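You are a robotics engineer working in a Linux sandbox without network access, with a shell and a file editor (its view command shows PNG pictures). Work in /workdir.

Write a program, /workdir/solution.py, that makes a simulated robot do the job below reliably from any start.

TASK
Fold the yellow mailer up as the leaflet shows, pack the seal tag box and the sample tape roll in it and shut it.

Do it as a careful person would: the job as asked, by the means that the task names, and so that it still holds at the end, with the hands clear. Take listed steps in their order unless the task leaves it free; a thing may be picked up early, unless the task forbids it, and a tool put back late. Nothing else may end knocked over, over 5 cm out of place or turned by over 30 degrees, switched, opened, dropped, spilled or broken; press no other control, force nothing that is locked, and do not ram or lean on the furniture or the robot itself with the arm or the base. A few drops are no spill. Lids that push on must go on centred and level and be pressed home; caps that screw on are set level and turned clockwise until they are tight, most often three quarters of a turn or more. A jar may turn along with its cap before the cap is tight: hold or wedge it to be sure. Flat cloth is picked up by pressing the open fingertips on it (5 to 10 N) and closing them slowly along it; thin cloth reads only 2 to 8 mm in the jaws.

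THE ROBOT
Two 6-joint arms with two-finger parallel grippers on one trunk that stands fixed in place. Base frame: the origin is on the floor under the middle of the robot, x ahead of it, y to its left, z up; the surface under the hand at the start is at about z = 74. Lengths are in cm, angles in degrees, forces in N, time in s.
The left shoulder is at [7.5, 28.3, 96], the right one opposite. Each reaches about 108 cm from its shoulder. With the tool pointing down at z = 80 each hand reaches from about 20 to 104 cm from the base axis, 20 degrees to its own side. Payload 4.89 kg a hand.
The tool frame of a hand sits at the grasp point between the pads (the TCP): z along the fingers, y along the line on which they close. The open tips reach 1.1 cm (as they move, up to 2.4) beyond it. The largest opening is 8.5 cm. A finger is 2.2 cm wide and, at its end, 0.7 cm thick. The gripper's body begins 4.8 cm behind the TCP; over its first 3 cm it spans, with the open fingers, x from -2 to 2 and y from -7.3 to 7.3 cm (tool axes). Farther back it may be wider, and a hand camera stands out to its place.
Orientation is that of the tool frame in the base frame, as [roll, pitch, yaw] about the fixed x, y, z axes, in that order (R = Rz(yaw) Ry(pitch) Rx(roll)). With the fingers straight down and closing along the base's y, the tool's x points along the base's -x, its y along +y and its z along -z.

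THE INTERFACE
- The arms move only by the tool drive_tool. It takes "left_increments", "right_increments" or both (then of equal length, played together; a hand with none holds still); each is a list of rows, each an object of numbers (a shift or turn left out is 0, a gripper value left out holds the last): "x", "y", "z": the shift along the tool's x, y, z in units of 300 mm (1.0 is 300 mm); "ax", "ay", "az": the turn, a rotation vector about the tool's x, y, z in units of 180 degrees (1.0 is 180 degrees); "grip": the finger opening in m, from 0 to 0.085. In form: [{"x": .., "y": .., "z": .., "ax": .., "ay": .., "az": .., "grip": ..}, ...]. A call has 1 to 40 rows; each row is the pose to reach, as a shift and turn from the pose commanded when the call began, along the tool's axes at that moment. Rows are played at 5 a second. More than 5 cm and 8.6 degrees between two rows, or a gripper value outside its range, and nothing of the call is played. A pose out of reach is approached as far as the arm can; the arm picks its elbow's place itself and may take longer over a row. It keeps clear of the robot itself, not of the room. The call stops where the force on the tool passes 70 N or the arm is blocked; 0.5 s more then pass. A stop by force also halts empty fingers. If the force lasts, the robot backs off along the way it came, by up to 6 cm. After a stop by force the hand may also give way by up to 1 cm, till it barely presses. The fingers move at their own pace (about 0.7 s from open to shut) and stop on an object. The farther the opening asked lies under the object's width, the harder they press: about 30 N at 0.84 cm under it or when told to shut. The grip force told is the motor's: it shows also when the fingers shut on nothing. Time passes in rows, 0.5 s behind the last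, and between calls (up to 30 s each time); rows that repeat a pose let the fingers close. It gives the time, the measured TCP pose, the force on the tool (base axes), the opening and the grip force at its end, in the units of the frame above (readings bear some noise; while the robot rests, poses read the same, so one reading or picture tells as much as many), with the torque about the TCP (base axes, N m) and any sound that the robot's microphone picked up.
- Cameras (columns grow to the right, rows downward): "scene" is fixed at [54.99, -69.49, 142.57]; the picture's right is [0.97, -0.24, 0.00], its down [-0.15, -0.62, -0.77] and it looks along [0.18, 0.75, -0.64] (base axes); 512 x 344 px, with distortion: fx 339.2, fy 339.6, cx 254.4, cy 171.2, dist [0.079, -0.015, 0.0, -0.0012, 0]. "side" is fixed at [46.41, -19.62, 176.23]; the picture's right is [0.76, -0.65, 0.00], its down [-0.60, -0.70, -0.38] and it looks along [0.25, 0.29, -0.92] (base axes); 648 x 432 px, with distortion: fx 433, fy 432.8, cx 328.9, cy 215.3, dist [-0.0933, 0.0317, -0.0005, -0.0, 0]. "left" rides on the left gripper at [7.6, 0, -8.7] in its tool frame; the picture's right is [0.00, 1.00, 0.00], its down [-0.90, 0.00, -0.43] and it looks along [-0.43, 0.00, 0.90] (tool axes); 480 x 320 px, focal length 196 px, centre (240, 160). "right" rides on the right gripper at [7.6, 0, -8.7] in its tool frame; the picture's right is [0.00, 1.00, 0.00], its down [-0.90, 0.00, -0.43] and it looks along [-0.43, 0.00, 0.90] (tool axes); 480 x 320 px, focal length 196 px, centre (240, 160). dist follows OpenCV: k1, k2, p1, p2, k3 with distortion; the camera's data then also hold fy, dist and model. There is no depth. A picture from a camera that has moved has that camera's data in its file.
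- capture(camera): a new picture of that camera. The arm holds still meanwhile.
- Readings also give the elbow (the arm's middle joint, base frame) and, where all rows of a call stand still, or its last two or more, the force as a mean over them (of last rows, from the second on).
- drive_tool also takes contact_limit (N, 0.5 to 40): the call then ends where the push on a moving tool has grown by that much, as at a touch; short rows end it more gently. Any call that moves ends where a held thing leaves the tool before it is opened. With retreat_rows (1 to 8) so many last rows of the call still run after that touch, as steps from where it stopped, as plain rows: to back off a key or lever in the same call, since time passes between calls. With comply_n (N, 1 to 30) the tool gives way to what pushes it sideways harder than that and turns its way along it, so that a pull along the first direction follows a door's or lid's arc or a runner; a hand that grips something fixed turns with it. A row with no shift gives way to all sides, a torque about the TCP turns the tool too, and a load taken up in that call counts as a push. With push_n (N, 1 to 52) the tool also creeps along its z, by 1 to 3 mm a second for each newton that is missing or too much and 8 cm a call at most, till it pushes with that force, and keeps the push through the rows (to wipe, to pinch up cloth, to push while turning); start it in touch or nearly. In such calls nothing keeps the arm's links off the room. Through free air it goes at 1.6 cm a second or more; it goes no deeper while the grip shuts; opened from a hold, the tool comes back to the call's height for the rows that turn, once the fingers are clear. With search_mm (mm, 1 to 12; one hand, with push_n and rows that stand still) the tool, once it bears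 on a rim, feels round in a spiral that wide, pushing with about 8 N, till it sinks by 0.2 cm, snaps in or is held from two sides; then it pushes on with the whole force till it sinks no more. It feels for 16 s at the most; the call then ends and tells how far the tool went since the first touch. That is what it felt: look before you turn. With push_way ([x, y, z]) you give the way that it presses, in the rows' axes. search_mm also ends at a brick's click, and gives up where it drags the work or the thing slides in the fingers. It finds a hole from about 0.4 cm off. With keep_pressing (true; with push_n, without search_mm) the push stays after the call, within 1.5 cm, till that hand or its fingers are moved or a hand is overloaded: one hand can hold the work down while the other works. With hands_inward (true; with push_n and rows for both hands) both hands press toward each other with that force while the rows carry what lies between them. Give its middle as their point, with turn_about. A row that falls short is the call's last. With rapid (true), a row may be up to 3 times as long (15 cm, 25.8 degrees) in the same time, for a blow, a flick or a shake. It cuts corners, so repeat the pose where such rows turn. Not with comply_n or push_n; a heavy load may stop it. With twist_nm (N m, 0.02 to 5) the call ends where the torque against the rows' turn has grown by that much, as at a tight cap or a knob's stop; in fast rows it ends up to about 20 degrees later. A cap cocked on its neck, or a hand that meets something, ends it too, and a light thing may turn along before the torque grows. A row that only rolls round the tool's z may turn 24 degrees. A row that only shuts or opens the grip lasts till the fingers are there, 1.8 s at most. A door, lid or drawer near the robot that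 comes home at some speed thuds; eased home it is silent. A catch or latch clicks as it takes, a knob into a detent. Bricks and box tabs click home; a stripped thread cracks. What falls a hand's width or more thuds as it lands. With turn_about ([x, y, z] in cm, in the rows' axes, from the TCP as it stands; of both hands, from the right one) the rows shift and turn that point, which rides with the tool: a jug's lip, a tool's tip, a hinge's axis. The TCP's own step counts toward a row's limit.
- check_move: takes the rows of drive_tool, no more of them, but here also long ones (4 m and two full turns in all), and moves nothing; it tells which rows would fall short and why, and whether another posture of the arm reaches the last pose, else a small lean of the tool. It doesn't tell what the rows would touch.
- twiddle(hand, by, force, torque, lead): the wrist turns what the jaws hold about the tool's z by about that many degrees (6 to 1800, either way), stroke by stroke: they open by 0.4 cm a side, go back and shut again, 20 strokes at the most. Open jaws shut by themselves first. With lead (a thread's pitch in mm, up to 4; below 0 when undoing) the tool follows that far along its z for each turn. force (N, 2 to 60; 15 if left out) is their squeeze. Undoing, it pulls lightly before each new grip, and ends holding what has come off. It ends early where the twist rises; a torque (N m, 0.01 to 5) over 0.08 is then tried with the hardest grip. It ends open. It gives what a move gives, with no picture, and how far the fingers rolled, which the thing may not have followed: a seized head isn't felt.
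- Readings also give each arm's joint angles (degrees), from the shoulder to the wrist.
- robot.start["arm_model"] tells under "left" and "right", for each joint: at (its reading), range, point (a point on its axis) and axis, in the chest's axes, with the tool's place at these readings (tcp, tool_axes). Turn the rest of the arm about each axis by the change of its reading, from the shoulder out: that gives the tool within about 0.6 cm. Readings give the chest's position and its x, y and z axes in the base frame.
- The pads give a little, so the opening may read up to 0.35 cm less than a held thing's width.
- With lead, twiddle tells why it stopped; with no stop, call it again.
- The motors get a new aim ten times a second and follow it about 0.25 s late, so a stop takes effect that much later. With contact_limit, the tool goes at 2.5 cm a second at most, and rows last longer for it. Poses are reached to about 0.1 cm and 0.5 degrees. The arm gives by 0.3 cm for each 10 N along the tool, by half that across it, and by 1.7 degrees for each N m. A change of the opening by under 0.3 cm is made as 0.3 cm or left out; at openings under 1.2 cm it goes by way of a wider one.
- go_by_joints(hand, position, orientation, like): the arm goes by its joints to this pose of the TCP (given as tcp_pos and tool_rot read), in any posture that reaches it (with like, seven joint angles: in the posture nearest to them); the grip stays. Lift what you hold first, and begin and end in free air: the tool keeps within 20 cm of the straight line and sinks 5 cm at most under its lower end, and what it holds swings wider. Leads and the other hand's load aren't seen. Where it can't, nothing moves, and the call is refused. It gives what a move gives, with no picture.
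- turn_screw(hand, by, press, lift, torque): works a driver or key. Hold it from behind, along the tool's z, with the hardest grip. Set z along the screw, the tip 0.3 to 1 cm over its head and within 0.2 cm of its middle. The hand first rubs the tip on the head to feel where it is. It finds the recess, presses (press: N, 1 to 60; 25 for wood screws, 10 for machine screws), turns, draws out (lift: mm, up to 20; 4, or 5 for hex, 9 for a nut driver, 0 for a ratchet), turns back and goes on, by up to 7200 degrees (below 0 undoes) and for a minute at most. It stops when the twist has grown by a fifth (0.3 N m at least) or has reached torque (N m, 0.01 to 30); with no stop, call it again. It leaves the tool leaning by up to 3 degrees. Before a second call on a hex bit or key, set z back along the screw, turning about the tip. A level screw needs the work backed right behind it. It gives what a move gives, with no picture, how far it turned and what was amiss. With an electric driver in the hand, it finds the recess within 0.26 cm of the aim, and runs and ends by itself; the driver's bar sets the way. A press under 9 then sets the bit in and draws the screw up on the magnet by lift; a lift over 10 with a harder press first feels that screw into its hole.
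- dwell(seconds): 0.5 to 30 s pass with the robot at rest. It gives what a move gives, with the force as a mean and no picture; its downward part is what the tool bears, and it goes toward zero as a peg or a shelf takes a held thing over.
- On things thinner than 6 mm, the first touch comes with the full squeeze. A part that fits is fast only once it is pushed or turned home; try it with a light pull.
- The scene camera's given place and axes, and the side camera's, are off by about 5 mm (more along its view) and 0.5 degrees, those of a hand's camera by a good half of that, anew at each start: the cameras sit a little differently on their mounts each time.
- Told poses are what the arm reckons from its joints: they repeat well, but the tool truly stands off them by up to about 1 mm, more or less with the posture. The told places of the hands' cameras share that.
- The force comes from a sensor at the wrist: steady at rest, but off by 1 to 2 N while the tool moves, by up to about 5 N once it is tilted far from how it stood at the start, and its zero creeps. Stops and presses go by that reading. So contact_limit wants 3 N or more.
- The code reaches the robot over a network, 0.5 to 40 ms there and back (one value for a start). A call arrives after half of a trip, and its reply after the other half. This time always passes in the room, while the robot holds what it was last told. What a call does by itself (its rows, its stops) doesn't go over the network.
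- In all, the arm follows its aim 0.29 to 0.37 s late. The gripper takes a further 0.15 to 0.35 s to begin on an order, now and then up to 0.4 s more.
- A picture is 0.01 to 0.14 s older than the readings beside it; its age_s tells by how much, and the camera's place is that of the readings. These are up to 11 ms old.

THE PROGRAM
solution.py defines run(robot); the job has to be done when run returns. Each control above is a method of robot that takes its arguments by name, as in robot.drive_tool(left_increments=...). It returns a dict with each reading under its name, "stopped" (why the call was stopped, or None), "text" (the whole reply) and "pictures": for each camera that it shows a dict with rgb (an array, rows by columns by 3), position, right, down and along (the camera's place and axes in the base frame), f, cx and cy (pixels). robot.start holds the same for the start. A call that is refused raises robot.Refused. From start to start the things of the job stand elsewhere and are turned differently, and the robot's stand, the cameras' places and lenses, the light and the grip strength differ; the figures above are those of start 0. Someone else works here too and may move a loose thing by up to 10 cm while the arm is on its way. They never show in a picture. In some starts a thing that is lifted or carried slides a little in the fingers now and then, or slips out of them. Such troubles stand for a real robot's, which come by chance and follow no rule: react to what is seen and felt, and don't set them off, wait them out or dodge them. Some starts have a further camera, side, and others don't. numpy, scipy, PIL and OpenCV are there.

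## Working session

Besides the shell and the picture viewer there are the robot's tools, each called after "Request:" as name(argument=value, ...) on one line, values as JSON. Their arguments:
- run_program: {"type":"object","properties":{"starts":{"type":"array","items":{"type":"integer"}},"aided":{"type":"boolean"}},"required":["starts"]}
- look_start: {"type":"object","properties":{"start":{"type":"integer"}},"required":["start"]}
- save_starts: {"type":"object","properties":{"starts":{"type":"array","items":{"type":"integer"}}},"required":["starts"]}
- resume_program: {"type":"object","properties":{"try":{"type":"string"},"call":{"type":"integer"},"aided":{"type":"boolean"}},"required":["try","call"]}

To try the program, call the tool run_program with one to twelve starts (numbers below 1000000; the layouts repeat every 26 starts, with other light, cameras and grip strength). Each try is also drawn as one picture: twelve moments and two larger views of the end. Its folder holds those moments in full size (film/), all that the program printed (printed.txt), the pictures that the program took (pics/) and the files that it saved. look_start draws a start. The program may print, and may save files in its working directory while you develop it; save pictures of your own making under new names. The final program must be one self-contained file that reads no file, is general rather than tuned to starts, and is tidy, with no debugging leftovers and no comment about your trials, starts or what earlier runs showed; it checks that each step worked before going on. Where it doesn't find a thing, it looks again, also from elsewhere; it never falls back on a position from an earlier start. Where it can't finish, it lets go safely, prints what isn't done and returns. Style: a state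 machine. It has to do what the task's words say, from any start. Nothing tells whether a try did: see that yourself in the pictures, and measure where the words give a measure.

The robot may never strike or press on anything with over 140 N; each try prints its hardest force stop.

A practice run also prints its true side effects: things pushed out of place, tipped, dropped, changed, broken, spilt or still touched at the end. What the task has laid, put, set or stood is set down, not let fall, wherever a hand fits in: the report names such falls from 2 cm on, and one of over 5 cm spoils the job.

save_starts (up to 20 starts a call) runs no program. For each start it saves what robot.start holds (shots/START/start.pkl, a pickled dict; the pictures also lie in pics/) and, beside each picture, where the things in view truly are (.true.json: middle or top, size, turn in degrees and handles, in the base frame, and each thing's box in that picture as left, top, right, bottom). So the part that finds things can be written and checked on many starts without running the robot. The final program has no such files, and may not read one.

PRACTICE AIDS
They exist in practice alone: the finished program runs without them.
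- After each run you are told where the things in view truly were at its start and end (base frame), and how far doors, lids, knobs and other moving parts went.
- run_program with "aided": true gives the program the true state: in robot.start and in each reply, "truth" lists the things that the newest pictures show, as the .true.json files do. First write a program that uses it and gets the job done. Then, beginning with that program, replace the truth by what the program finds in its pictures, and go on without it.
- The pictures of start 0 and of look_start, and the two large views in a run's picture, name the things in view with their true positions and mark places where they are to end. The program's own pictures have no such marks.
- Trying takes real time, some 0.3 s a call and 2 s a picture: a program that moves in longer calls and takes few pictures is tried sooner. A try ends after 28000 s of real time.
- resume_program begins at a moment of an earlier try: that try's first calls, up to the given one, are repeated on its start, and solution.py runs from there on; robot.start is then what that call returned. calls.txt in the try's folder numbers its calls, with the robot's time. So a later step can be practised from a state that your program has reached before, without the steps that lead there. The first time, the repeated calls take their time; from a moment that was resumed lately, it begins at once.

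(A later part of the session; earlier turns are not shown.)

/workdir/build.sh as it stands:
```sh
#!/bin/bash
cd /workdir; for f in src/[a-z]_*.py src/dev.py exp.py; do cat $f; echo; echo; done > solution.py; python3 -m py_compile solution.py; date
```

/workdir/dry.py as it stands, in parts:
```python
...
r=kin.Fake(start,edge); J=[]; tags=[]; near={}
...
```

```bash
cd /workdir && cat src/d_job.py src/dev.py exp.py dry.py
```

```text
def table(x, *rows):
    """Interpolates in rows of (x, values...)."""
    rows = np.array(rows, float)
    return [np.interp(x, rows[:, 0], column) for column in rows.T[1:]]


class Job:
    def __init__(self, robot):
        self.robot = robot
        self.arms = Arms(robot)
        self.box = None
        self.folds = {}

    def go(self, hand, path, **options):
        return self.arms.move({hand: path}, **options)

    def rest_pose(self, side):
        return self.box.tip((side * 26, -6, 24), attitude())

    def rest(self):
        self.arms.move({HAND[side]: self.rest_pose(side) for side in (-1, 1)})

    def press(self, hand, u, v, axes, opening=0.0, newtons=25, clear=10.0):
        """Comes down on the mailer and pins it to the table."""
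        self.go(hand, [self.box.against((u, v, CARD + rise), UP, axes, opening) for rise in (clear, 1.0, 0.2)], step=3)
        self.arms.push(hand, -UP, newtons, keep=True)

    def let_go(self, hand, rise=10.0):
        self.arms.settle(hand)
        self.go(hand, [self.arms.shifted(hand, lift * UP) for lift in (0.7, 1.4, 3.0)])
        self.arms.settle(hand)
        self.go(hand, self.arms.shifted(hand, (rise - 2) * UP), step=3)

    def hold_base(self, end, newtons=25):
        """Pins the base with the hand of this end, clear of all four walls."""
        self.press(HAND[end], 3.6 * end, 0.8, attitude(back=-13), newtons=newtons)

    def slide(self, goal, spots, clear=10.0):
        """Slides the mailer to the goal under two fingertips; spots gives each hand's (u, v)."""
        start = self.box
        axes = {HAND[end]: attitude(side=12 * end, back=-12) for end in (-1, 1)}
        swing = wrap(goal.yaw - start.yaw)
        middle = np.append(np.mean(list(spots.values()), axis=0), 0)

        def pose(hand, share, rise):
            centre = start.world(middle) + share * (goal.world(middle) - start.world(middle))
            place = centre + turn(UP, start.yaw + share * swing) @ (vec(*spots[hand], 0) - middle)
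            way = goal.world(vec(*spots[hand], 0)) - start.world(vec(*spots[hand], 0))
            lead = 0.55 * min(1, 4 * share) * way / max(np.linalg.norm(way), 1)
            return Frame(*(place + lead)[:2], SQUARE).against((0, 0, CARD + rise), UP, axes[hand])

        def follow(stages, **options):
            return self.arms.move({hand: [pose(hand, *stage) for stage in stages] for hand in spots}, **options)
        follow([(0, clear), (0, 1.0)], step=3)
        follow([(0, -0.7)], step=0.6, hold=1)
        follow([(share, -0.7) for share in np.linspace(0, 1, 2 + int(abs(swing) / 5))[1:]], step=1.0, hold=2)
        self.box = goal
        follow([(1, 0.0), (1, 0.6), (1, clear)], step=3)
        self.dbg('slid')

    def reach_under_front(self, axes):
        self.go('right', [self.box.tip(point, axes) for point in
                          ((18, -18, 12), (5, -16, 3), (3.5, -14, -2.4), (3.5, -10.2, -2.4))], step=3.5)

    def crease_back_wall(self):
        box = self.box
        self.press('left', -3, 9.0, attitude(side=-15), newtons=20)
        axes = attitude(spin=90, back=-50)
        self.reach_under_front(axes)

        def lift(angle):
            along, normal = vec(0, -cos(angle), sin(angle)), vec(0, -sin(angle), -cos(angle))
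            return box.against(vec(3.5, BACK, 0) + 15 * along, normal, axes)
        self.go('right', [lift(a) for a in steps(0, 50, 5)], step=1.5, hold=3)
        self.go('right', [lift(a) for a in steps(50, 10, 8)], step=2.5)
        self.go('right', [box.tip((3.5, -17, 3), axes), box.tip((20, -17, 16), axes)])
        self.let_go('left', 12)
        self.dbg('creased')

    def push_lid(self, angle, out=0.0):
        """The right hand's pose that bears the lid with the back wall at this angle."""
        u, v, side, back = table(angle, (45, 7.8, 23.2, 52, 0), (75, 7.8, 23.6, 42, 12), (95, 5, 24, 20, 12),
                                 (110, 3, 22.5, 8, 12), (134, 2, 15.5, 0, 18), (140, 2, 10, 0, 20))
        edge, normal = on_panel('back', u + out, v, {'back': angle})
        self.show({'back': angle}, 'tuck' if v > 21 else 'lid back')
        return self.box.under(edge, normal, attitude(side=side, back=back), table(angle, (75, 2.4), (110, 0))[0])

    def push_front(self, angle):
        self.show({'front': angle}, 'front')
        return self.box.against(*on_panel('front', 3.5, -9.9, {'front': angle}), attitude(spin=90, back=-50))

    def raise_walls(self):
        box = self.box
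        self.press('left', -3.6, 0.3, attitude(back=-15), newtons=35, clear=12)
        self.folds['back'] = 22
        self.dbg('press')
        self.go('right', [box.tip((24, 0, 20), attitude(side=30)), self.push_lid(13, 9), self.push_lid(13)])
        self.go('right', [self.push_lid(a) for a in steps(13, 92, 5)], step=1.8, hold=2)
        self.dbg('lid up')
        self.go('right', [self.push_lid(a) for a in steps(92, 38, 7)] + [self.push_lid(38, 8)], step=2.5)
        self.folds['back'] = 47
        self.dbg('lid free')
        self.go('right', box.tip((24, 0, 20), attitude(side=30)))
        self.reach_under_front(attitude(spin=90, back=-50))
        self.go('right', [self.push_front(a) for a in steps(-10, 100, 10)], step=0.9, hold=2)
        self.dbg('front up')
        self.go('right', [self.push_front(a) for a in steps(100, 30, 15)] + [box.tip((20, -16, 14), attitude(back=-20))])
        self.folds['front'] = 50
        self.let_go('left', 12)
        self.dbg('raised')

    def overfold_walls(self):
        box = self.box
        self.press('left', -19, 0, attitude(spin=-90, side=-15), opening=6.0, newtons=30, clear=12)
        self.go('right', [box.tip((24, 0, 20), attitude(side=30)), self.push_lid(35, 9), self.push_lid(35)])
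        angles = np.r_[steps(35, 134, 5), steps(136, 140, 2), steps(144, 168, 3)]
        self.go('right', [self.push_lid(a) for a in angles], step=1.8)
        self.arms.wait(5)
        self.dbg('back over')
        self.go('right', [self.push_lid(a) for a in angles[::-1] if a > 78] + [self.push_lid(78, 10)], step=2)
        self.folds['back'] = 90
        self.dbg('back free')
        self.go('right', [box.tip((26, 0, 22), attitude(side=20)), box.tip((18, -18, 12), attitude(spin=90, back=-50)),
                          box.tip((3.5, -14, 4), attitude(spin=90, back=-50)), self.push_front(25)])
        self.go('right', [self.push_front(a) for a in np.r_[steps(30, 140, 10), steps(144, 168, 4)]], step=0.9)
        self.arms.wait(5)
        self.dbg('front over')
        self.go('right', [self.push_front(a) for a in steps(168, 70, 7)] + [box.tip((3.5, -12, 8), attitude(spin=90, back=-50)),
                                                                           box.tip((20, -14, 14), attitude(back=-20))])
        self.folds['front'] = 90
        self.let_go('left', 12)
        self.dbg('overfolded')

    def fold_ears(self, end):
        box, hand = self.box, HAND[end]
        for side, wall in ((1, 'back'), (-1, 'front')):
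            ear = f'{hand} {wall} ear'

            def push(angle, gap=0.0):
                point, normal = on_panel(ear, end * (EAR + 3.5), side * 8.0, {**self.folds, ear: angle})
                lean = table(angle, (-50, 25), (20, 8), (90, 0), (155, -25))[0]
                self.show({ear: angle}, ear)
                return box.against(point + gap * normal, normal, attitude(side=55 * end, back=side * lean))
            wide = [box.tip((end * 21, 0, 8), attitude(side=45 * end)),
                    box.tip((end * 18, side * 11, 4), attitude(side=55 * end, back=side * 25))]
            self.go(hand, wide + [push(-45, 1.0)])
            self.go(hand, [push(a) for a in steps(-45, 155, 12)], step=1.0, hold=8)
            self.dbg('ear over')
            self.go(hand, [push(a, 0.3) for a in steps(155, 85, 15)] + [box.tip((end * 15, 0, 4), attitude(side=55 * end))], step=2)
            self.folds[ear] = 86
        self.go(hand, box.tip((end * 22, -4, 14), attitude(side=20 * end)))
        self.dbg('ears')

    def roll_end(self, end):
        box, hand = self.box, HAND[end]
        outer, inner = hand + ' outer', hand + ' inner'
        axes = attitude(spin=90 * end, back=-55)
        self.go(hand, [box.tip((end * 20, v, z), axes) for v, z in ((-11, 12), (-9, 2), (-8, -2.6), (-5, -2.4))], step=3)
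        if not self.go(hand, box.tip((end * 20, -4.0, -2.4), axes), limit=8):
            raise Trouble('edge')

        def raised(angle):
            spin, side, back, u, v = table(angle, (35, 90, 0, -55, 20, -4.8), (60, 70, 30, -45, 20, -4.8),
                                           (75, 35, 25, -28, 20.3, -3.2), (90, 0, 12, -15, 20.6, -1.5))
            self.show({outer: angle}, inner)
            return box.under(*on_panel(outer, end * u, v, {outer: angle}), attitude(end * spin, end * side, back), 1.8)

        def astride(z, opening, side=0.0):
            self.show({outer: 90, hand + ' top': 90, inner: 90}, inner + ' ' + outer + ' ' + hand + ' top')
            return box.tip((end * EAR, -1.5, z), attitude(side=end * side, back=-15), opening)
        self.go(hand, [raised(x) for x in steps(0, 90, 5)], step=1.4, swing=7)
        self.dbg('lift')
        self.go(hand, [astride(9.8, 0, 8), astride(8.3, 6, 8)], step=0.3, hold=3)
        self.go(hand, astride(3.0, 6, 6), step=0.7)
        self.dbg('in')
        for width in (2.6, 1.6, 0.9):
            self.go(hand, astride(3.0, width), hold=4)
            self.dbg('pinch %.1f' % self.arms.opening(hand), ('side', 'scene', hand))
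        self.go(hand, astride(2.6, 0.9), step=0.2, hold=2)
        self.dbg('down %.1f' % self.arms.opening(hand), ('side', 'scene', hand))
        self.go(hand, astride(2.6, 2.5), hold=4)
        self.go(hand, [astride(9, 2.5), box.tip((end * 22, -4, 14), attitude())])
        self.folds.update({outer: 90, hand + ' top': 90, inner: 90})
        self.dbg('rolled')
np.set_printoptions(suppress=True, precision=2, linewidth=200)
PIV={'front wall':(0,-5.16),'back wall':(0,5.16),'left outer wall':(-9.32,0),'right outer wall':(9.32,0)}
def SH(n): return ''.join(w[0] for w in n.split()) if ' ' in n else n
class Dev(Job):
    truth={}
    def note(s, cams):
        for c in cams:
            t=s.robot.capture(camera=c).get('truth')
            if t:
                for x in (t['things'] if isinstance(t, dict) else t): s.truth[x['name']] = x
    def angles(s): return {SH(n.replace('yellow mailer ', '')): round(t['now']) for n, t in s.truth.items() if 'now' in t and abs(t['now'])>1}
    def true_pose(s):
        m=s.truth['yellow mailer']; c=np.array(m['centre'][:2]); A=[];B=[]
        for n,uv in PIV.items():
            t=s.truth.get('yellow mailer '+n)
            if t: A.append(uv);B.append(t['pivot'][:2])
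        yaw=m['yaw']
        if len(A)>=2:
            A=np.array(A+[(0,0)]);B=np.array(B+[list(c)]);A0=A-A.mean(0);B0=B-B.mean(0)
            yaw=np.degrees(np.arctan2((A0[:,0]*B0[:,1]-A0[:,1]*B0[:,0]).sum(),(A0*B0).sum()))
            c=B.mean(0)-turn(UP,yaw)[:2,:2]@A.mean(0)
        return Frame(c[0],c[1],yaw)
    def look(s):
        s.truth={}; s.note(('side','scene','left','right')); s.box=s.true_pose(); m=s.truth['yellow mailer']
        print('LOOK %.2f %.2f %.1f'%(s.box.x,s.box.y,s.box.yaw),m['tilt'] or '',fmt(s.angles()))
    def dbg(s, tag, cams=('side','scene')):
        s.truth={}; s.note(cams); a=s.arms; m=s.truth.get('yellow mailer'); out=''
        if m: f=s.true_pose(); out='d%s %.1f t%s'%(s.box.local(f.origin)[:2],wrap(f.yaw-s.box.yaw),m['tilt'])
        snd=[l for l in a.reply['text'].split('\n') if 'sound' in l or 'heard' in l or 'short' in l]
        print(' ',tag,out,fmt(s.angles()),'L',np.round(s.box.axes.T@a.force('left'),1),'R',np.round(s.box.axes.T@a.force('right'),1),(a.reply['stopped'] or '')[:70],*snd)
def fmt(d): return ' '.join('%s=%s'%kv for kv in sorted(d.items()))
_move=Arms.move
def _m(s,paths,*a,**k):
    ok=_move(s,paths,*a,**k)
    if not ok: print('   STOP',(s.reply['stopped'] or 'ASTRAY '+s.reply['text'][-300:])[:250])
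    for h in paths:
        e=np.linalg.norm(s.measured(h)[0]-s.aim[h][0])
        if e>1.6: print('   OFF',h,round(e,1),s.reply['text'][:200].split('t: ')[0])
    for l in s.reply['text'].split('\n'):
        if 'sound' in l or 'heard' in l: print('   ',l)
    return ok
Arms.move=_m
Job.show=lambda *a: None
def run(robot):
    j=Dev(robot); j.look(); a=j.arms
    j.rest()
    j.slide(Frame(64.8,2.7,-90),{'left':(-17,0),'right':(17,0)}); j.look()
    j.crease_back_wall(); j.raise_walls(); j.look(); j.overfold_walls(); j.look()
    j.slide(Frame(60.6,2.7,-90),{'left':(-17,0),'right':(17,0)}); j.rest(); j.look()
    j.hold_base(1); j.fold_ears(-1); j.let_go('right'); j.go('right',j.rest_pose(1))
    j.hold_base(-1); j.fold_ears(1); j.roll_end(1); j.let_go('left'); j.rest(); j.look()
import sys,numpy as np,cv2,kin,kin_hull,solution as S
from matplotlib.path import Path
start=int(sys.argv[1]) if len(sys.argv)>1 else 17
edge=float(sys.argv[2]) if len(sys.argv)>2 else 58.3
y=float(sys.argv[3]) if len(sys.argv)>3 else 2.7
r=kin.Fake(start,edge); J=[]; tags=[]; near={}
def look(s):
    J[:]=[s]
    if s.box is None: s.box=S.Frame(edge+getattr(S,'DRY_V',6.5),y,-90)
def dbg(s,tag,*a,**k):
    print('  --',tag,r.report(),' '.join('%s=%.1f'%kv for kv in near.items() if kv[1]<1.0),'| t=%d'%r.t); near.clear()
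pend=[]
def show(s,f,act): pend.append((dict(f),act))
known={}
_tip=S.Frame.tip
def tip(s,*a,**k):
    p=_tip(s,*a,**k)
    if pend: known[tuple(np.round(p[0],3))]=pend.pop(); pend.clear()
    return p
S.Frame.tip=tip
def dist(P,name,folds):
    R,t=S.placement(name,folds); Q=(P-t)@R; poly=np.array(S.PANELS[name][3],float)
    a=poly; b=np.roll(poly,-1,0); d=b-a; w=Q[:,None,:2]-a; tt=np.clip((w*d).sum(2)/np.maximum((d*d).sum(1),1e-9),0,1)
    e=np.linalg.norm(w-tt[...,None]*d,axis=2).min(1); e[Path(poly).contains_points(Q[:,:2])]=0
    return np.hypot(e,np.maximum(np.abs(Q[:,2]-.15)-.15,0)).min()
state=[{},'']
def check():
    if not J: return
    j=J[0]; C={}
    for h,(p,R,o) in r.pose.items():
        k=known.get(tuple(np.round(p,3)))
        if k is None and len(known):
            K=np.array(list(known)); d=np.linalg.norm(K-p,axis=1); i=d.argmin()
            if d[i]<.05: k=known[tuple(K[i])]
        if k and h in r.moving: state[:]=k; state.append(True)
        pad,body=kin_hull.cloud(o); C[h]=(j.box.local(p+pad@R.T),j.box.local(p+body@R.T))
    on=len(state)>2; f,act=state[:2]; del state[2:]
    for h,(pad,body) in C.items():
        H=h[0].upper()
        for n in S.PANELS:
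            par=n; moved=False
            while par: moved|=par in f; par=S.PANELS[par][0]
            if moved and not on: continue
            folds={**j.folds,**(f if on else {})}
            for tag,P in (('pad',pad),('body',body)):
                if tag=='pad' and (n in act or abs(S.placement(n,folds)[0][2,2])>.99 and S.placement(n,folds)[1][2]<1): continue
                key=H+tag+':'+n.replace(' ','_'); near[key]=min(near.get(key,9),dist(P,n,folds))
        W=j.box.world(body); near[H+'table']=min(near.get(H+'table',9),np.hypot(np.maximum(edge-W[:,0],0),np.maximum(W[:,2]-74,0)).min())
    from scipy.spatial import cKDTree
    near['grippers']=min(near.get('grippers',9),cKDTree(np.vstack(C['left'])).query(np.vstack(C['right']))[0].min())
r.check=check
S.Dev.look=look; S.Dev.dbg=dbg; S.Job.show=show
_d=S.Dev.dbg
def dbg2(s,tag,*a,**k): _d(s,tag); 
S.run(r); print(r.report(),'t',r.t)
```

```bash
cd /workdir && python3 - <<'E'
s=open('dry.py').read()
s=s.replace("from matplotlib.path import Path\n","""def inside(poly,Q):
    a=poly; b=np.roll(poly,-1,0); x=Q[:,0:1]; y=Q[:,1:2]
    c=((a[:,1]>y)!=(b[:,1]>y))&(x<(b[:,0]-a[:,0])*(y-a[:,1])/(b[:,1]-a[:,1]+1e-12)+a[:,0])
    return c.sum(1)%2==1
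""")
s=s.replace("e[Path(poly).contains_points(Q[:,:2])]=0","e[inside(poly,Q[:,:2])]=0")
open('dry.py','w').write(s)
E
./build.sh; time python3 dry.py; cat kin.py kin_hull.py
```

```text
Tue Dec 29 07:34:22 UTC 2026
  -- slid   | t=7
  -- creased  Rbody:front=0.9 | t=26
  -- press   | t=30
  -- lid up  Rpad:lid=0.3 Rbody:tuck=0.0 | t=41
  -- lid free  Rpad:lid=0.3 Rbody:tuck=0.0 | t=44
  -- front up hands=1.6 Lbody:front=0.8 Rbody:front=0.9 grippers=0.1 | t=56
  -- raised hands=1.6 Lbody:front=0.8 grippers=0.1 | t=63
  -- back over  Rpad:lid=0.2 Rpad:tuck=0.5 Rbody:tuck=0.0 | t=86
  -- back free  Rpad:tuck=0.5 Rbody:tuck=0.0 Rpad:lid=0.5 | t=93
  -- front over   | t=109
  -- overfolded   | t=118
  -- slid   | t=127
  -- ear over  Lbody:left_back_ear=0.7 Lbody:left_wing=0.2 Rbody:lid=0.7 Rbody:tuck=0.7 | t=142
  -- ear over  Lbody:left_front_ear=0.7 Lbody:left_back_ear=0.8 Lbody:left_wing=0.5 Rbody:lid=0.7 Lpad:left_back_ear=0.8 | t=153
  -- ears  Lpad:left_back_ear=0.6 Lbody:left_back_ear=0.6 Rbody:lid=0.7 | t=157
  -- ear over  Lbody:lid=0.7 Lbody:tuck=0.7 Rbody:lid=0.7 Rbody:tuck=0.7 Rbody:right_back_ear=0.7 Rbody:right_wing=0.2 | t=175
  -- ear over  Lbody:lid=0.7 Rbody:right_front_ear=0.7 Rbody:right_back_ear=0.8 Rbody:right_wing=0.5 Rpad:right_back_ear=0.8 | t=185
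  -- ears  Lbody:lid=0.7 Rpad:right_back_ear=0.6 Rbody:right_back_ear=0.6 | t=189
  -- lift  Lbody:lid=0.7 Rbody:right_inner=0.2 | t=203
  -- in hands=1.8 Lbody:lid=0.7 grippers=0.7 | t=209
  -- pinch 2.6 hands=2.8 Lbody:lid=0.7 Rpad:right_front_ear=0.8 | t=210
  -- pinch 1.6 hands=2.9 Lbody:lid=0.7 Rpad:right_front_ear=0.3 | t=212
  -- pinch 0.9 hands=2.9 Lbody:lid=0.7 Rpad:right_front_ear=0.0 Rbody:right_front_ear=1.0 Rpad:right_back_ear=0.9 Rbody:right_outer=0.8 Rbody:right_top=0.9 Rbody:right_inner=0.8 | t=213
  -- down 0.9  Lbody:lid=0.7 Rbody:front=0.7 Rpad:right_front_ear=0.0 Rbody:right_front_ear=0.9 Rpad:right_back_ear=0.9 Rbody:right_outer=0.8 Rbody:right_top=0.9 Rbody:right_inner=0.8 | t=215
  -- rolled hands=1.1 Lbody:lid=0.7 Rbody:front=0.7 Rpad:right_front_ear=0.8 grippers=1.0 | t=218
 t 222.60000000000002
"""dev only: kinematic stand-in for the robot"""
import numpy as np, pickle
from scipy.spatial.transform import Rotation as Ro
IDX=[0,1,3,4,5,6]
class Arm:
    def __init__(s,m,chest):
        s.at=np.array(m['at']); s.rng=np.array(m['range']); s.pt=np.array(m['point'])+chest; s.ax=np.array(m['axis'])
        s.tcp=np.array(m['tcp'])+chest; s.R0=Ro.from_matrix(np.array(m['tool_axes']).T).as_matrix(); s.q=s.at.copy()
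    def fk(s,q):
        R=np.eye(3); t=np.zeros(3); pts=[]; axs=[]
        for i in IDX:
            p=R@s.pt[i]+t; a=R@s.ax[i]; a/=np.linalg.norm(a); pts.append(p); axs.append(a)
            Q=Ro.from_rotvec(a*np.radians(q[i]-s.at[i])).as_matrix(); R=Q@R; t=Q@(t-p)+p
        return R@s.tcp+t,R@s.R0,np.array(pts),np.array(axs)
    def ik(s,p,R,clip=False):
        q=s.q.copy()
        for it in range(40):
            P,Q,pts,axs=s.fk(q); e=np.r_[p-P,20*Ro.from_matrix(R@Q.T).as_rotvec()]
            if np.linalg.norm(e)<.01: break
            J=np.vstack([np.cross(axs,P-pts).T,20*axs.T]); d=np.linalg.solve(J.T@J+.5*np.eye(6),J.T@e)
            d*=min(1,.3/np.abs(d).max()); q[IDX]+=np.degrees(d)
        s.q=q; s.pts=pts; s.sv=np.linalg.svd(J)[1][-1] if it else getattr(s,'sv',9)
        return np.linalg.norm(e)
def hull(opening):
    """points on the gripper in tool axes, with radii"""
    reach=np.sqrt(32.5-(opening/2-.47)**2)-3.27; P=[]
    for sg in (-1,1):
        for x in (-.6,.6):
            for z in (.4,1.4,2.4,3.4): P.append((x,sg*(opening/2+.3),reach-z,.45))
        for x in (-1,1):
            P+= [(x,sg*(opening/2+2.2),reach-5.2,1),(x,sg*(opening/2+1.2),reach-4.6,.8),(x,sg*(5.2+opening*.13),-6.3,1),(x,sg*(3.8+opening*.33),reach-7,1)]
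    P+=[(0,0,z,4) for z in (-9,-12,-15,-18,-21,-24)]
    P+=[(-4,y,-10,2) for y in (-1.5,1.5)]+[(7.9,y,-9.8,1.9) for y in (-2.5,0,2.5)]+[(5,0,-10.5,1.8)]
    return np.array(P)
class Fake:
    class Refused(Exception): pass
    def __init__(s,start=17,edge=58.3):
        s.start=pickle.load(open('/workdir/shots/%d/start.pkl'%start,'rb')); s.edge=edge
        s.arm={h:Arm(s.start['arm_model'][h],np.array(s.start['chest position'])) for h in ('left','right')}
        s.pose={h:(np.array(s.start[h+'_tcp_pos']),Ro.from_euler('xyz',s.start[h+'_tool_rot'],degrees=True).as_matrix(),8.5) for h in s.arm}
        for h in s.arm: s.arm[h].ik(*s.pose[h][:2])
        s.t=0; s.log=[]; s.reset()
    def check(s): pass
    def reset(s): s.worst={}
    def note(s,k,v):
        if v<s.worst.get(k,1e9): s.worst[k]=v
    def body(s,h):
        p,R,o=s.pose[h]; H=hull(o); P=p+H[:,:3]@R.T; a=s.arm[h].pts
        L=[(*a[5],5),(*a[4],5),(*a[3],5.5),(*(a[4]+(a[4]-a[5])*.2),4.5)]+[(*(a[3]+(a[2]-a[3])*t),5.5) for t in (.15,.3,.5,.75,1)]
        return np.vstack([np.c_[P,H[:,3]],L])
    def reply(s):
        r={'stopped':None,'text':'','t':s.t}
        for h,(p,R,o) in s.pose.items():
            r[h+'_tcp_pos']=list(p); r[h+'_tool_rot']=list(Ro.from_matrix(R).as_euler('xyz',degrees=True)); r[h+'_opening']=o
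            r[h+'_ft_force']=[0,0,0]; r[h+'_torque']=[0,0,0]; r[h+'_grip_force']=0; r[h+'_joint angles']=list(s.arm[h].q)
        return r
    def dwell(s,seconds): s.t+=seconds; return s.reply()
    def drive_tool(s,left_increments=None,right_increments=None,**k):
        rows={h:r for h,r in (('left',left_increments),('right',right_increments)) if r}; base=dict(s.pose)
        n=len(next(iter(rows.values()))); s.t+=.5+.2*n
        for i in range(n):
            for h,rr in rows.items():
                r=rr[i]; p,R,o=base[h]
                new=(p+R@np.array([r['x'],r['y'],r['z']])*30,R@Ro.from_rotvec(np.pi*np.array([r['ax'],r['ay'],r['az']])).as_matrix(),r['grip']*100)
                s.pose[h]=new; a=s.arm[h]; e=a.ik(*new[:2]); H=h[0].upper()
                s.note(H+'reach',-e); s.note(H+'sv',a.sv)
                for j in IDX: s.note(H+'j%d'%j,min(a.q[j]-a.rng[j,0],a.rng[j,1]-a.q[j]))
            s.moving=list(rows); s.check()
            B={h:s.body(h) for h in s.arm}
            A,C=B['left'],B['right']; D=np.linalg.norm(A[:,None,:3]-C[None,:,:3],axis=2)-A[:,None,3]-C[None,:,3]; s.note('hands',min(D[-12:].min(),D[:,-12:].min()))
            for h in rows:
                b=B[h][-9:]; d=np.hypot(np.maximum(s.edge-b[:,0],0),np.maximum(b[:,2]-74,0))-b[:,3]; s.note(h[0].upper()+'table',d.min())
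                b=B[h]; s.note(h[0].upper()+'far',100-(b[:,0]+b[:,3])[b[:,2]-b[:,3]<105].max())
        return s.reply()
    def report(s):
        lim={'reach':-.1,'sv':3,'j':12,'hands':3,'table':1.5,'far':2,'trunk':0}; out=[]
        for k,v in s.worst.items():
            kk=k if k=='hands' else ('j' if k[1]=='j' else k[1:])
            if v<lim[kk]: out.append('%s=%.1f'%(k,v))
        s.reset(); return ' '.join(out)
import numpy as np
def cloud(o):
    reach=np.sqrt(32.5-(o/2-.47)**2)-3.27; P=[]; pad=[]
    def bar(a,b,xs,out=P):
        a,b=np.array(a,float),np.array(b,float)
        for t in np.linspace(0,1,int(np.linalg.norm(b-a)/.6)+2):
            for x in xs:
                for sg in (-1,1): p=a+(b-a)*t; out.append((x,sg*p[0],p[1]))
    for y in (0,.6): bar((o/2+y,reach),(o/2+y,reach-3.75),(-1.05,-.35,.35,1.05),pad)
    bar((o/2+.8,reach-3.3),(o/2+3.2,reach-4.9),(-1.2,0,1.2))
    bar((o/2+3.2,reach-4.9),(6.2+.13*o,-6.3),(-.8,0,.8)); bar((6.2+.13*o,-6.3),(5.5+.13*o,-8),(-.8,0,.8)); bar((5.5+.13*o,-8),(3.7,-9.3),(-.8,0,.8))
    bar((o/2+1.8,reach-4.9),(1.8,-7.3),(-1.9,1.9)); bar((o/2+.8,reach-4.9),(.8,-7.3),(-1.9,1.9))
    for z in np.arange(-7.8,-22,-.8):
        for a in np.arange(0,6.28,.2): P.append((3.9*np.cos(a),3.9*np.sin(a),z))
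    for x in np.arange(-6,9.8,.7):
        w=2 if x<6 else 4.4
        for z in (-8,-9.8,-11.6):
            for y in np.arange(-w,w+.1,.8 if (z==-8 or x<-5.5 or x>9) else 2*w): P.append((x,y,z))
    return np.array(pad),np.array(P)
real	0m31.917s
user	0m31.930s
sys	0m0.168s
```

View /workdir/start0/pics/000_side.png

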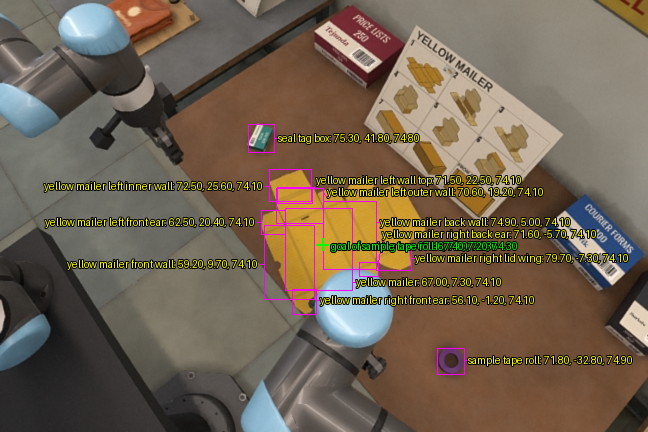

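```bash
cd /workdir && sed -i "s/self.press('left', -3.6, 0.3, attitude(back=-15), newtons=35, clear=12)/self.press('left', -5.2, 0.3, attitude(side=-4, back=-15), newtons=35, clear=12)/" src/d_job.py && ./build.sh && python3 dry.py | sed -n 3,8p
```

```text
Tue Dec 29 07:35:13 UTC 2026
  -- press   | t=30
  -- lid up  Rpad:lid=0.3 Rbody:tuck=0.0 | t=41
  -- lid free  Rpad:lid=0.3 Rbody:tuck=0.0 | t=44
  -- front up  Lbody:front=0.8 Rbody:front=0.9 grippers=0.2 | t=56
  -- raised  Lbody:front=0.8 grippers=0.2 | t=63
  -- back over  Rpad:lid=0.2 Rpad:tuck=0.5 Rbody:tuck=0.0 | t=86
```

```bash
cd /workdir && python3 - <<'E'
s=open('dry.py').read()
s=s.replace("""    near['grippers']=min(near.get('grippers',9),cKDTree(np.vstack(C['left'])).query(np.vstack(C['right']))[0].min())""",
"""    D=cKDTree(np.vstack(C['left'])).query(np.vstack(C['right']))[0]
    if D.min()<near.get('grippers',9): near['grippers']=D.min(); where[:]=[np.round(np.vstack(C['right'])[D.argmin()],1),np.round(C['right'][0][0],1)]""")
s=s.replace("pend=[]\n","pend=[]; where=[]\n")
s=s.replace("'| t=%d'%r.t); near.clear()","'| t=%d'%r.t, where if near.get('grippers',9)<1 else ''); near.clear()")
open('dry.py','w').write(s)
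E
python3 dry.py | sed -n 3,8p
```

```text
  -- press   | t=30 
  -- lid up  Rpad:lid=0.3 Rbody:tuck=0.0 | t=41 
  -- lid free  Rpad:lid=0.3 Rbody:tuck=0.0 | t=44 
  -- front up  Lbody:front=0.8 Rbody:front=0.9 grippers=0.2 | t=56 [array([ -1.8, -12. ,  12.5]), array([ 2.5, -4.8,  4.9])]
  -- raised  Lbody:front=0.8 grippers=0.2 | t=63 [array([ -1.8, -12. ,  12.5]), array([ 2.5, -4.8,  4.9])]
  -- back over  Rpad:lid=0.2 Rpad:tuck=0.5 Rbody:tuck=0.0 | t=86 
```

```bash
cd /workdir && sed -i "s/return self.box.against(\*on_panel('front', 3.5, -9.9, {'front': angle}), attitude(spin=90, back=-50))/return self.box.against(*on_panel('front', 4.0, -9.9, {'front': angle}), attitude(spin=90, side=8, back=-50))/" src/d_job.py && ./build.sh && python3 dry.py | sed -n 3,11p
```

```text
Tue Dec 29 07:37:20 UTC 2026
  -- press   | t=30 
  -- lid up  Rpad:lid=0.3 Rbody:tuck=0.0 | t=41 
  -- lid free  Rpad:lid=0.3 Rbody:tuck=0.0 | t=44 
  -- front up  Lbody:front=0.8 Rbody:front=0.8 | t=56 
  -- raised  Lbody:front=0.8 | t=63 
  -- back over  Rpad:lid=0.2 Rpad:tuck=0.5 Rbody:tuck=0.0 | t=86 
  -- back free  Rpad:tuck=0.5 Rbody:tuck=0.0 Rpad:lid=0.5 | t=93 
  -- front over   | t=109 
  -- overfolded   | t=118 
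```

Request:
run_program(starts=[17], aided=true)

```text
start 17: the program ran to its end; ended at 251 s after 154 calls; force stops 0; side effects: none; picture: runs/026_start17/film.png
truly, at the start (base frame, cm): yellow mailer middle [73.3, 2.7, 74.1], turned -93.0 degrees; seal tag box middle [83.5, 32.9, 74.8], turned -37.0 degrees; yellow mailer inside top [73.7, 2.7, 74.3], turned -93.0 degrees; sample tape roll middle [74.7, -29.5, 74.9], turned -14.0 degrees; yellow mailer right front ear middle [64.7, -8.2, 74.1], turned to -0.0 degrees (shut 90.0, open 0.0); yellow mailer right inner wall middle [72.4, -16.4, 74.1], turned to -0.0 degrees (shut 90.0, open 0.0); yellow mailer right wall top middle [72.6, -13.1, 74.1], turned to -0.0 degrees (shut 90.0, open 0.0); yellow mailer right outer wall middle [72.7, -9.7, 74.1], turned to -0.0 degrees (shut 90.0, open 0.0); yellow mailer left inner wall middle [74.2, 21.7, 74.1], turned to -0.0 degrees (shut 90.0, open 0.0); yellow mailer front wall middle [65.1, 3.1, 74.1], turned to 0.0 degrees (shut 90.0, open 0.0); yellow mailer left front ear middle [65.8, 14.3, 74.1], turned to -0.0 degrees (shut 90.0, open 0.0); yellow mailer left wall top middle [74.0, 18.4, 74.1], turned to -0.0 degrees (shut 90.0, open 0.0); yellow mailer left outer wall middle [73.9, 15.1, 74.1], turned to -0.0 degrees (shut 90.0, open 0.0); yellow mailer right back ear middle [80.8, -8.9, 74.1], turned to 0.0 degrees (shut 90.0, open 0.0); yellow mailer left back ear middle [81.9, 13.5, 74.1], turned to 0.0 degrees (shut 90.0, open 0.0); yellow mailer back wall middle [81.5, 2.3, 74.1], turned to -0.0 degrees (shut 90.0, open 0.0)
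truly, at the end (base frame, cm): yellow mailer middle [61.5, 2.1, 74.1], turned -92.0 degrees; seal tag box middle [83.5, 32.9, 74.8], turned -37.0 degrees; yellow mailer inside top [61.9, 2.1, 74.3], turned -92.0 degrees; sample tape roll middle [74.7, -29.5, 74.9], turned -14.0 degrees; yellow mailer right lid wing middle [67.6, -8.5, 85.2], turned to 9.3 degrees (shut 90.0, open 0.0); yellow mailer right inner wall middle [61.1, -8.6, 81.0], turned to 67.1 degrees (shut 90.0, open 0.0); yellow mailer right wall top middle [61.0, -11.2, 79.2], turned to 33.2 degrees (shut 90.0, open 0.0); yellow mailer left lid wing middle [68.7, 12.3, 85.1], turned to 0.1 degrees (shut 90.0, open 0.0); yellow mailer right front ear middle [57.4, -7.0, 77.5], turned to 82.3 degrees (shut 90.0, open 0.0); yellow mailer left inner wall middle [62.2, 21.2, 74.2], turned to 0.1 degrees (shut 90.0, open 0.0); yellow mailer right outer wall middle [61.1, -9.2, 76.5], turned to 50.2 degrees (shut 90.0, open 0.0); yellow mailer left front ear middle [58.1, 11.3, 77.5], turned to 87.9 degrees (shut 90.0, open 0.0); yellow mailer left wall top middle [62.1, 17.9, 74.2], turned to 0.2 degrees (shut 90.0, open 0.0); yellow mailer right back ear middle [64.5, -7.4, 77.3], turned to 79.6 degrees (shut 90.0, open 0.0); yellow mailer tuck flap middle [69.4, 1.8, 92.7], turned to 1.2 degrees (shut 90.0, open 0.0); yellow mailer left outer wall middle [61.9, 14.5, 74.2], turned to 0.0 degrees (shut 90.0, open 0.0)
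truly, parts that move: yellow mailer right front ear turns from 90 (shut) to 0 (open) degrees: -0 at the start, -18.7 to 151 on the way, 82.3 at the end; yellow mailer right inner wall turns from 90 (shut) to 0 (open) degrees: -0 at the start, -0 to 115.8 on the way, 67.1 at the end; yellow mailer right wall top turns from 90 (shut) to 0 (open) degrees: -0 at the start, -0.1 to 61.7 on the way, 33.2 at the end; yellow mailer right outer wall turns from 90 (shut) to 0 (open) degrees: -0 at the start, -0 to 92 on the way, 50.2 at the end; yellow mailer left inner wall turns from 90 (shut) to 0 (open) degrees: -0 at the start, -0 to 0.3 on the way, 0.1 at the end; yellow mailer front wall turns from 90 (shut) to 0 (open) degrees: 0 at the start, 0 to 145 on the way, 74.7 at the end; yellow mailer left front ear turns from 90 (shut) to 0 (open) degrees: -0 at the start, -18.7 to 158.5 on the way, 87.9 at the end; yellow mailer left wall top turns from 90 (shut) to 0 (open) degrees: -0 at the start, -0.3 to 0.2 on the way, 0.2 at the end
tf=1
   OFF right 1.7 
  back over d[-0.01  0.01] 0.1 t0 bw=160 fw=48 lbe=-70 lid=2 rbe=-70 L [ 1.1 -3.2 30.3] R [ 0.   0.  10.5] 
  back free d[0. 0.] 0.0 t0 bw=94 fw=48 lbe=-36 lid=1 rbe=-36 tf=1 L [ 0.1 -3.5 30.9] R [-4.6 -0.2 -0.5] 
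  front over d[-0.11  1.27] 3.5 t0 bw=94 fw=145 lbe=-36 lfe=-19 lid=1 rbe=-36 rfe=-19 L [ 2.2 -1.5 28.7] R [-3.3 -7.  15.3] 
   STOP stopped in row 3 (left hand): the held thing left the tool; the commanded pose is now the measured one
  overfolded d[-0.11  1.26] 3.4 t0 bw=94 fw=84 lbe=-36 lfe=-6 lid=1 rfe=-6 tf=1 L [-0.   0.1 -0.4] R [-0.9 -2.1  1.2] 
LOOK 66.33 2.80 -86.7  bw=94 fw=84 lbe=-36 lfe=-6 lid=1 rfe=-6 tf=1
  slid d[ 0.07 -0.  ] 0.6 t0 lbe=-36 lfe=-6 rbe=-36 rfe=-6 L [-0.7 -0.1  0.6] R [-1.  -1.8  1.4] 
LOOK 60.60 2.63 -89.4  lbe=-36 lfe=-6 rfe=-6 tf=1
  ear over d[-0.01 -0.06] 0.2 t0 bw=80 fw=84 lbe=147 lfe=-6 rbe=-36 rfe=-6 L [-1.2 -0.5  1.2] R [ 2.9 -7.6 25. ] 
  ear over d[0.62 0.75] -5.3 t0 bw=80 fw=67 lbe=80 lfe=158 rbe=-36 rfe=-6 L [-2.2  0.9  0.2] R [ 8.8 -1.3 24.7] 
  ears d[0.56 0.75] -5.3 t0 bw=80 fw=67 lbe=80 lfe=88 rbe=-36 rfe=-6 L [-0.2  0.1  0.7] R [ 8.1 -0.4 23.9] 
  ear over d[0.36 0.96] -3.4 t0 bw=83 fw=67 lbe=80 lfe=88 rbe=145 rfe=-6 rlw=9 L [-3.4  0.8 24.1] R [-6.7 -3.3  0.8] 
  ear over d[0.36 0.96] -3.4 t0 bw=83 fw=73 lbe=80 lfe=88 rbe=79 rfe=151 rlw=9 L [-3.   0.7 24.2] R [-6.8  1.4 -0.8] 
  ears d[0.37 0.96] -3.3 t0 bw=83 fw=73 lbe=80 lfe=88 rbe=79 rfe=82 rlw=9 L [-3.2  1.2 23.9] R [-2.  -0.7  1. ] 
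  lift d[0.38 0.96] -3.4 t0 bw=82 fw=73 lbe=80 lfe=88 rbe=90 rfe=90 riw=4 rlw=9 row=90 rwt=5 L [-2.6  0.8 24.3] R [-0.6 -2.1  1.5] 
  in d[0.38 0.96] -3.4 t0 bw=82 fw=73 lbe=80 lfe=88 rbe=89 rfe=93 riw=78 rlw=9 row=89 rwt=62 L [-3.   1.  24.4] R [-1.8 -1.2  3.7] 
  pinch 2.7 d[0.54 0.93] -2.8 t0 bw=82 fw=74 lbe=80 lfe=88 rbe=89 rfe=89 riw=102 rlw=9 row=89 rwt=55 L [-0.1 -0.4 23.8] R [-5.1 -2.2  2.8] 
  pinch 2.1 d[0.54 0.93] -2.8 t0 bw=82 fw=74 lbe=80 lfe=88 rfe=89 riw=112 rlw=9 row=90 rwt=51 L [-0.3 -0.9 24.3] R [-2.4 -3.4  1.2] 
  pinch 1.8 d[0.54 0.95] -2.8 t0 bw=82 fw=74 lbe=80 lfe=88 rfe=89 riw=116 rlw=9 row=90 rwt=51 L [-0.3 -0.2 23.7] R [ 1.4 -3.3  1.5] 
  down 1.8 d[0.54 0.95] -2.8 t0 bw=82 fw=74 lbe=80 lfe=88 rfe=89 riw=116 rlw=9 row=90 rwt=51 L [-0.2  0.  23.4] R [ 3.2 -4.9  9.1] 
  rolled d[0.54 0.95] -2.8 t0 bw=82 fw=75 lbe=80 lfe=88 rbe=80 rfe=82 riw=67 row=50 rwt=33 L [-1.1 -0.7 24. ] R [-0.3 -0.5  0.8] 
LOOK 61.50 2.10 -91.8  lfe=88 rbe=80 rfe=82 riw=67 rlw=9 row=50 rwt=33 tf=1
```

```bash
cd /workdir && head -c 1500 runs/026_start17/printed.txt; ls runs/026_start17/pics | grep png | tail -32 | tr '\n' ' '; cat mont.py
```

```text
LOOK 73.28 2.68 -92.5  
  slid d[-0.06  0.19] -0.6 t0  L [ 0.4 -0.5 -0.2] R [-1.6 -1.6  1.5] 
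LOOK 64.99 2.76 -90.6  
  creased d[0.01 0.34] 0.1 t20 bw=19 fw=1 low=1 L [-0.3 -0.  -0.4] R [-2.5 -4.4  1.1] 
  press d[ 0.02 -0.01] -0.0 t0 bw=18 fw=1 L [-3.8 -7.9 35. ] R [-2.6 -4.4  1.2] 
  lid up d[ 0.04 -0.02] -0.1 t0 bw=86 fw=1 lid=8 tf=2 L [-3.2 -7.1 35. ] R [-2.1  1.5  0.5] 
  lid free d[ 0.04 -0.02] -0.1 t0 bw=40 fw=1 tf=1 L [-4.1 -6.8 35.4] R [-6.3 -1.1 -0.4] 
  front up d[0.08 0.15] 0.8 t0 bw=40 fw=95 L [-2.  -4.1 34.5] R [-3.2 -7.9  0.5] 
   OFF left 1.7 
  raised d[0.07 0.08] 0.5 t0 bw=39 fw=48 tf=1 L [ 0.4 -0.2  0.8] R [-0.5 -2.2  1.2] 
LOOK 65.07 2.70 -90.1  bw=39 fw=48 tf=1
   OFF right 1.7 
  back over d[-0.01  0.01] 0.1 t0 bw=160 fw=48 lbe=-70 lid=2 rbe=-70 L [ 1.1 -3.2 30.3] R [ 0.   0.  10.5] 
  back free d[0. 0.] 0.0 t0 bw=94 fw=48 lbe=-36 lid=1 rbe=-36 tf=1 L [ 0.1 -3.5 30.9] R [-4.6 -0.2 -0.5] 
  front over d[-0.11  1.27] 3.5 t0 bw=94 fw=145 lbe=-36 lfe=-19 lid=1 rbe=-36 rfe=-19 L [ 2.2 -1.5 28.7] R [-3.3 -7.  15.3] 
   STOP stopped in row 3 (left hand): the held thing left the tool; the commanded pose is now the measured one
  overfolded d[-0.11  1.26] 3.4 t0 bw=94 fw=84 lbe=-36 lfe=-6 lid=1 rfe=-6 tf=1 L [-0.   0.1 -0.4] R [-0.9 -2.1  1.2] 
LOOK 66.33 2.80 -86.7  bw=94 fw=84 lbe=-36 lfe=-6 lid=1 rfe=-6 tf=1
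  slid d[ 0.07 -0.  ] 0.6 t0 lbe=-36 lfe=-6 rbe=-36 rfe=-6 L [-0.7 -0.1  0.6] R [-1.  -1.8  1.4] 
LOOK 60.60 2.63 -89.4  lbe=-36 lfe=-6 rfe=-6 tf=1
  ear113_side.png 114_scene.png 117_side.png 118_scene.png 127_side.png 128_scene.png 133_side.png 134_scene.png 137_side.png 138_scene.png 143_side.png 144_scene.png 147_side.png 148_scene.png 150_side.png 151_scene.png 152_right.png 154_side.png 155_scene.png 156_right.png 158_side.png 159_scene.png 160_right.png 162_side.png 163_scene.png 164_right.png 167_side.png 168_scene.png 172_side.png 173_scene.png 174_left.png 175_right.png import sys,cv2,numpy as np,glob,os
# usage: mont.py out cols scale files...
out,cols,sc=sys.argv[1],int(sys.argv[2]),float(sys.argv[3]); fs=sys.argv[4:]
ims=[]
for f in fs:
    im=cv2.imread(f); im=cv2.resize(im,(int(480*sc),int(320*sc)),interpolation=cv2.INTER_CUBIC if sc>1 else cv2.INTER_AREA)
    cv2.putText(im,os.path.basename(f)[:-4],(4,14),0,.5,(0,255,0),1); ims.append(im)
while len(ims)%cols: ims.append(ims[0]*0)
cv2.imwrite(out,np.vstack([np.hstack(ims[i:i+cols]) for i in range(0,len(ims),cols)]))
```

View /workdir/runs/026_start17/film.png

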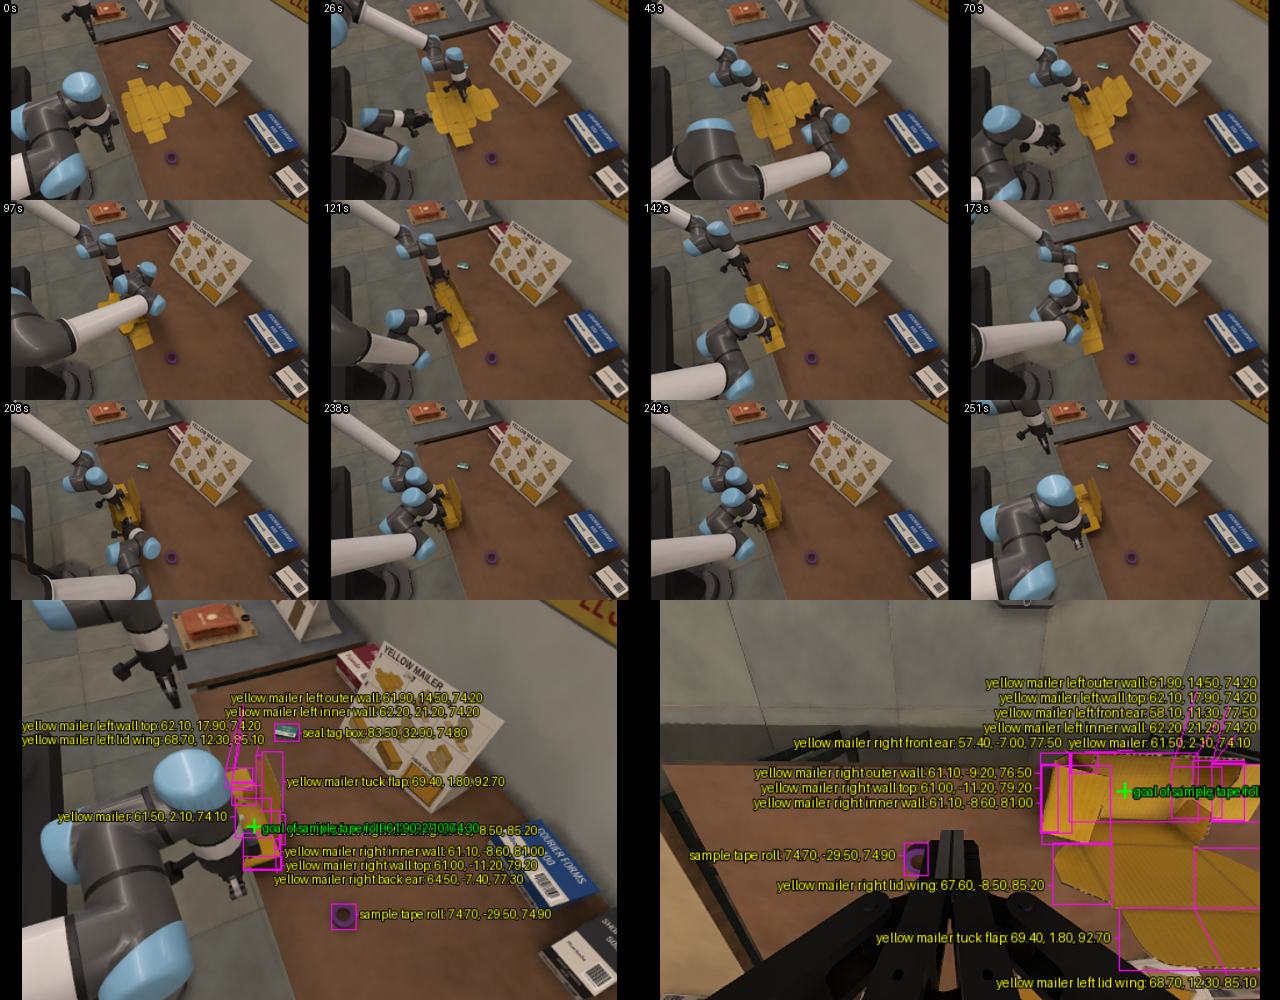

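```bash
cd /workdir
sed -n 128,150p runs/026_start17/calls.txt | cut -c1-150
```

```text
128 235.9 s drive_tool
129 235.9 s capture
130 235.9 s capture
131 235.9 s capture
132 238.0 s drive_tool
133 238.0 s capture
134 238.0 s capture
135 238.0 s capture
136 240.5 s drive_tool
137 240.5 s capture
138 240.5 s capture
139 240.5 s capture
140 242.2 s drive_tool
141 242.2 s capture
142 242.2 s capture
143 242.2 s capture
144 244.7 s drive_tool
145 246.5 s drive_tool
146 246.5 s capture
147 246.5 s capture
148 247.8 s drive_tool
149 249.0 s drive_tool
150 251.1 s drive_tool
```

```bash
cd /workdir && sed -n 108,127p runs/026_start17/calls.txt | tr '\n' ';'
```

```text
108 196.2 s capture;109 196.2 s capture;110 199.6 s drive_tool;111 202.2 s drive_tool;112 208.1 s drive_tool;113 208.1 s capture;114 208.1 s capture;115 210.7 s drive_tool;116 213.3 s drive_tool;117 213.3 s capture;118 213.3 s capture;119 219.3 s drive_tool;120 220.4 s drive_tool;121 228.2 s drive_tool;122 228.2 s capture;123 228.3 s capture;124 231.9 s drive_tool;125 234.2 s drive_tool;126 234.2 s capture;127 234.2 s capture;
```

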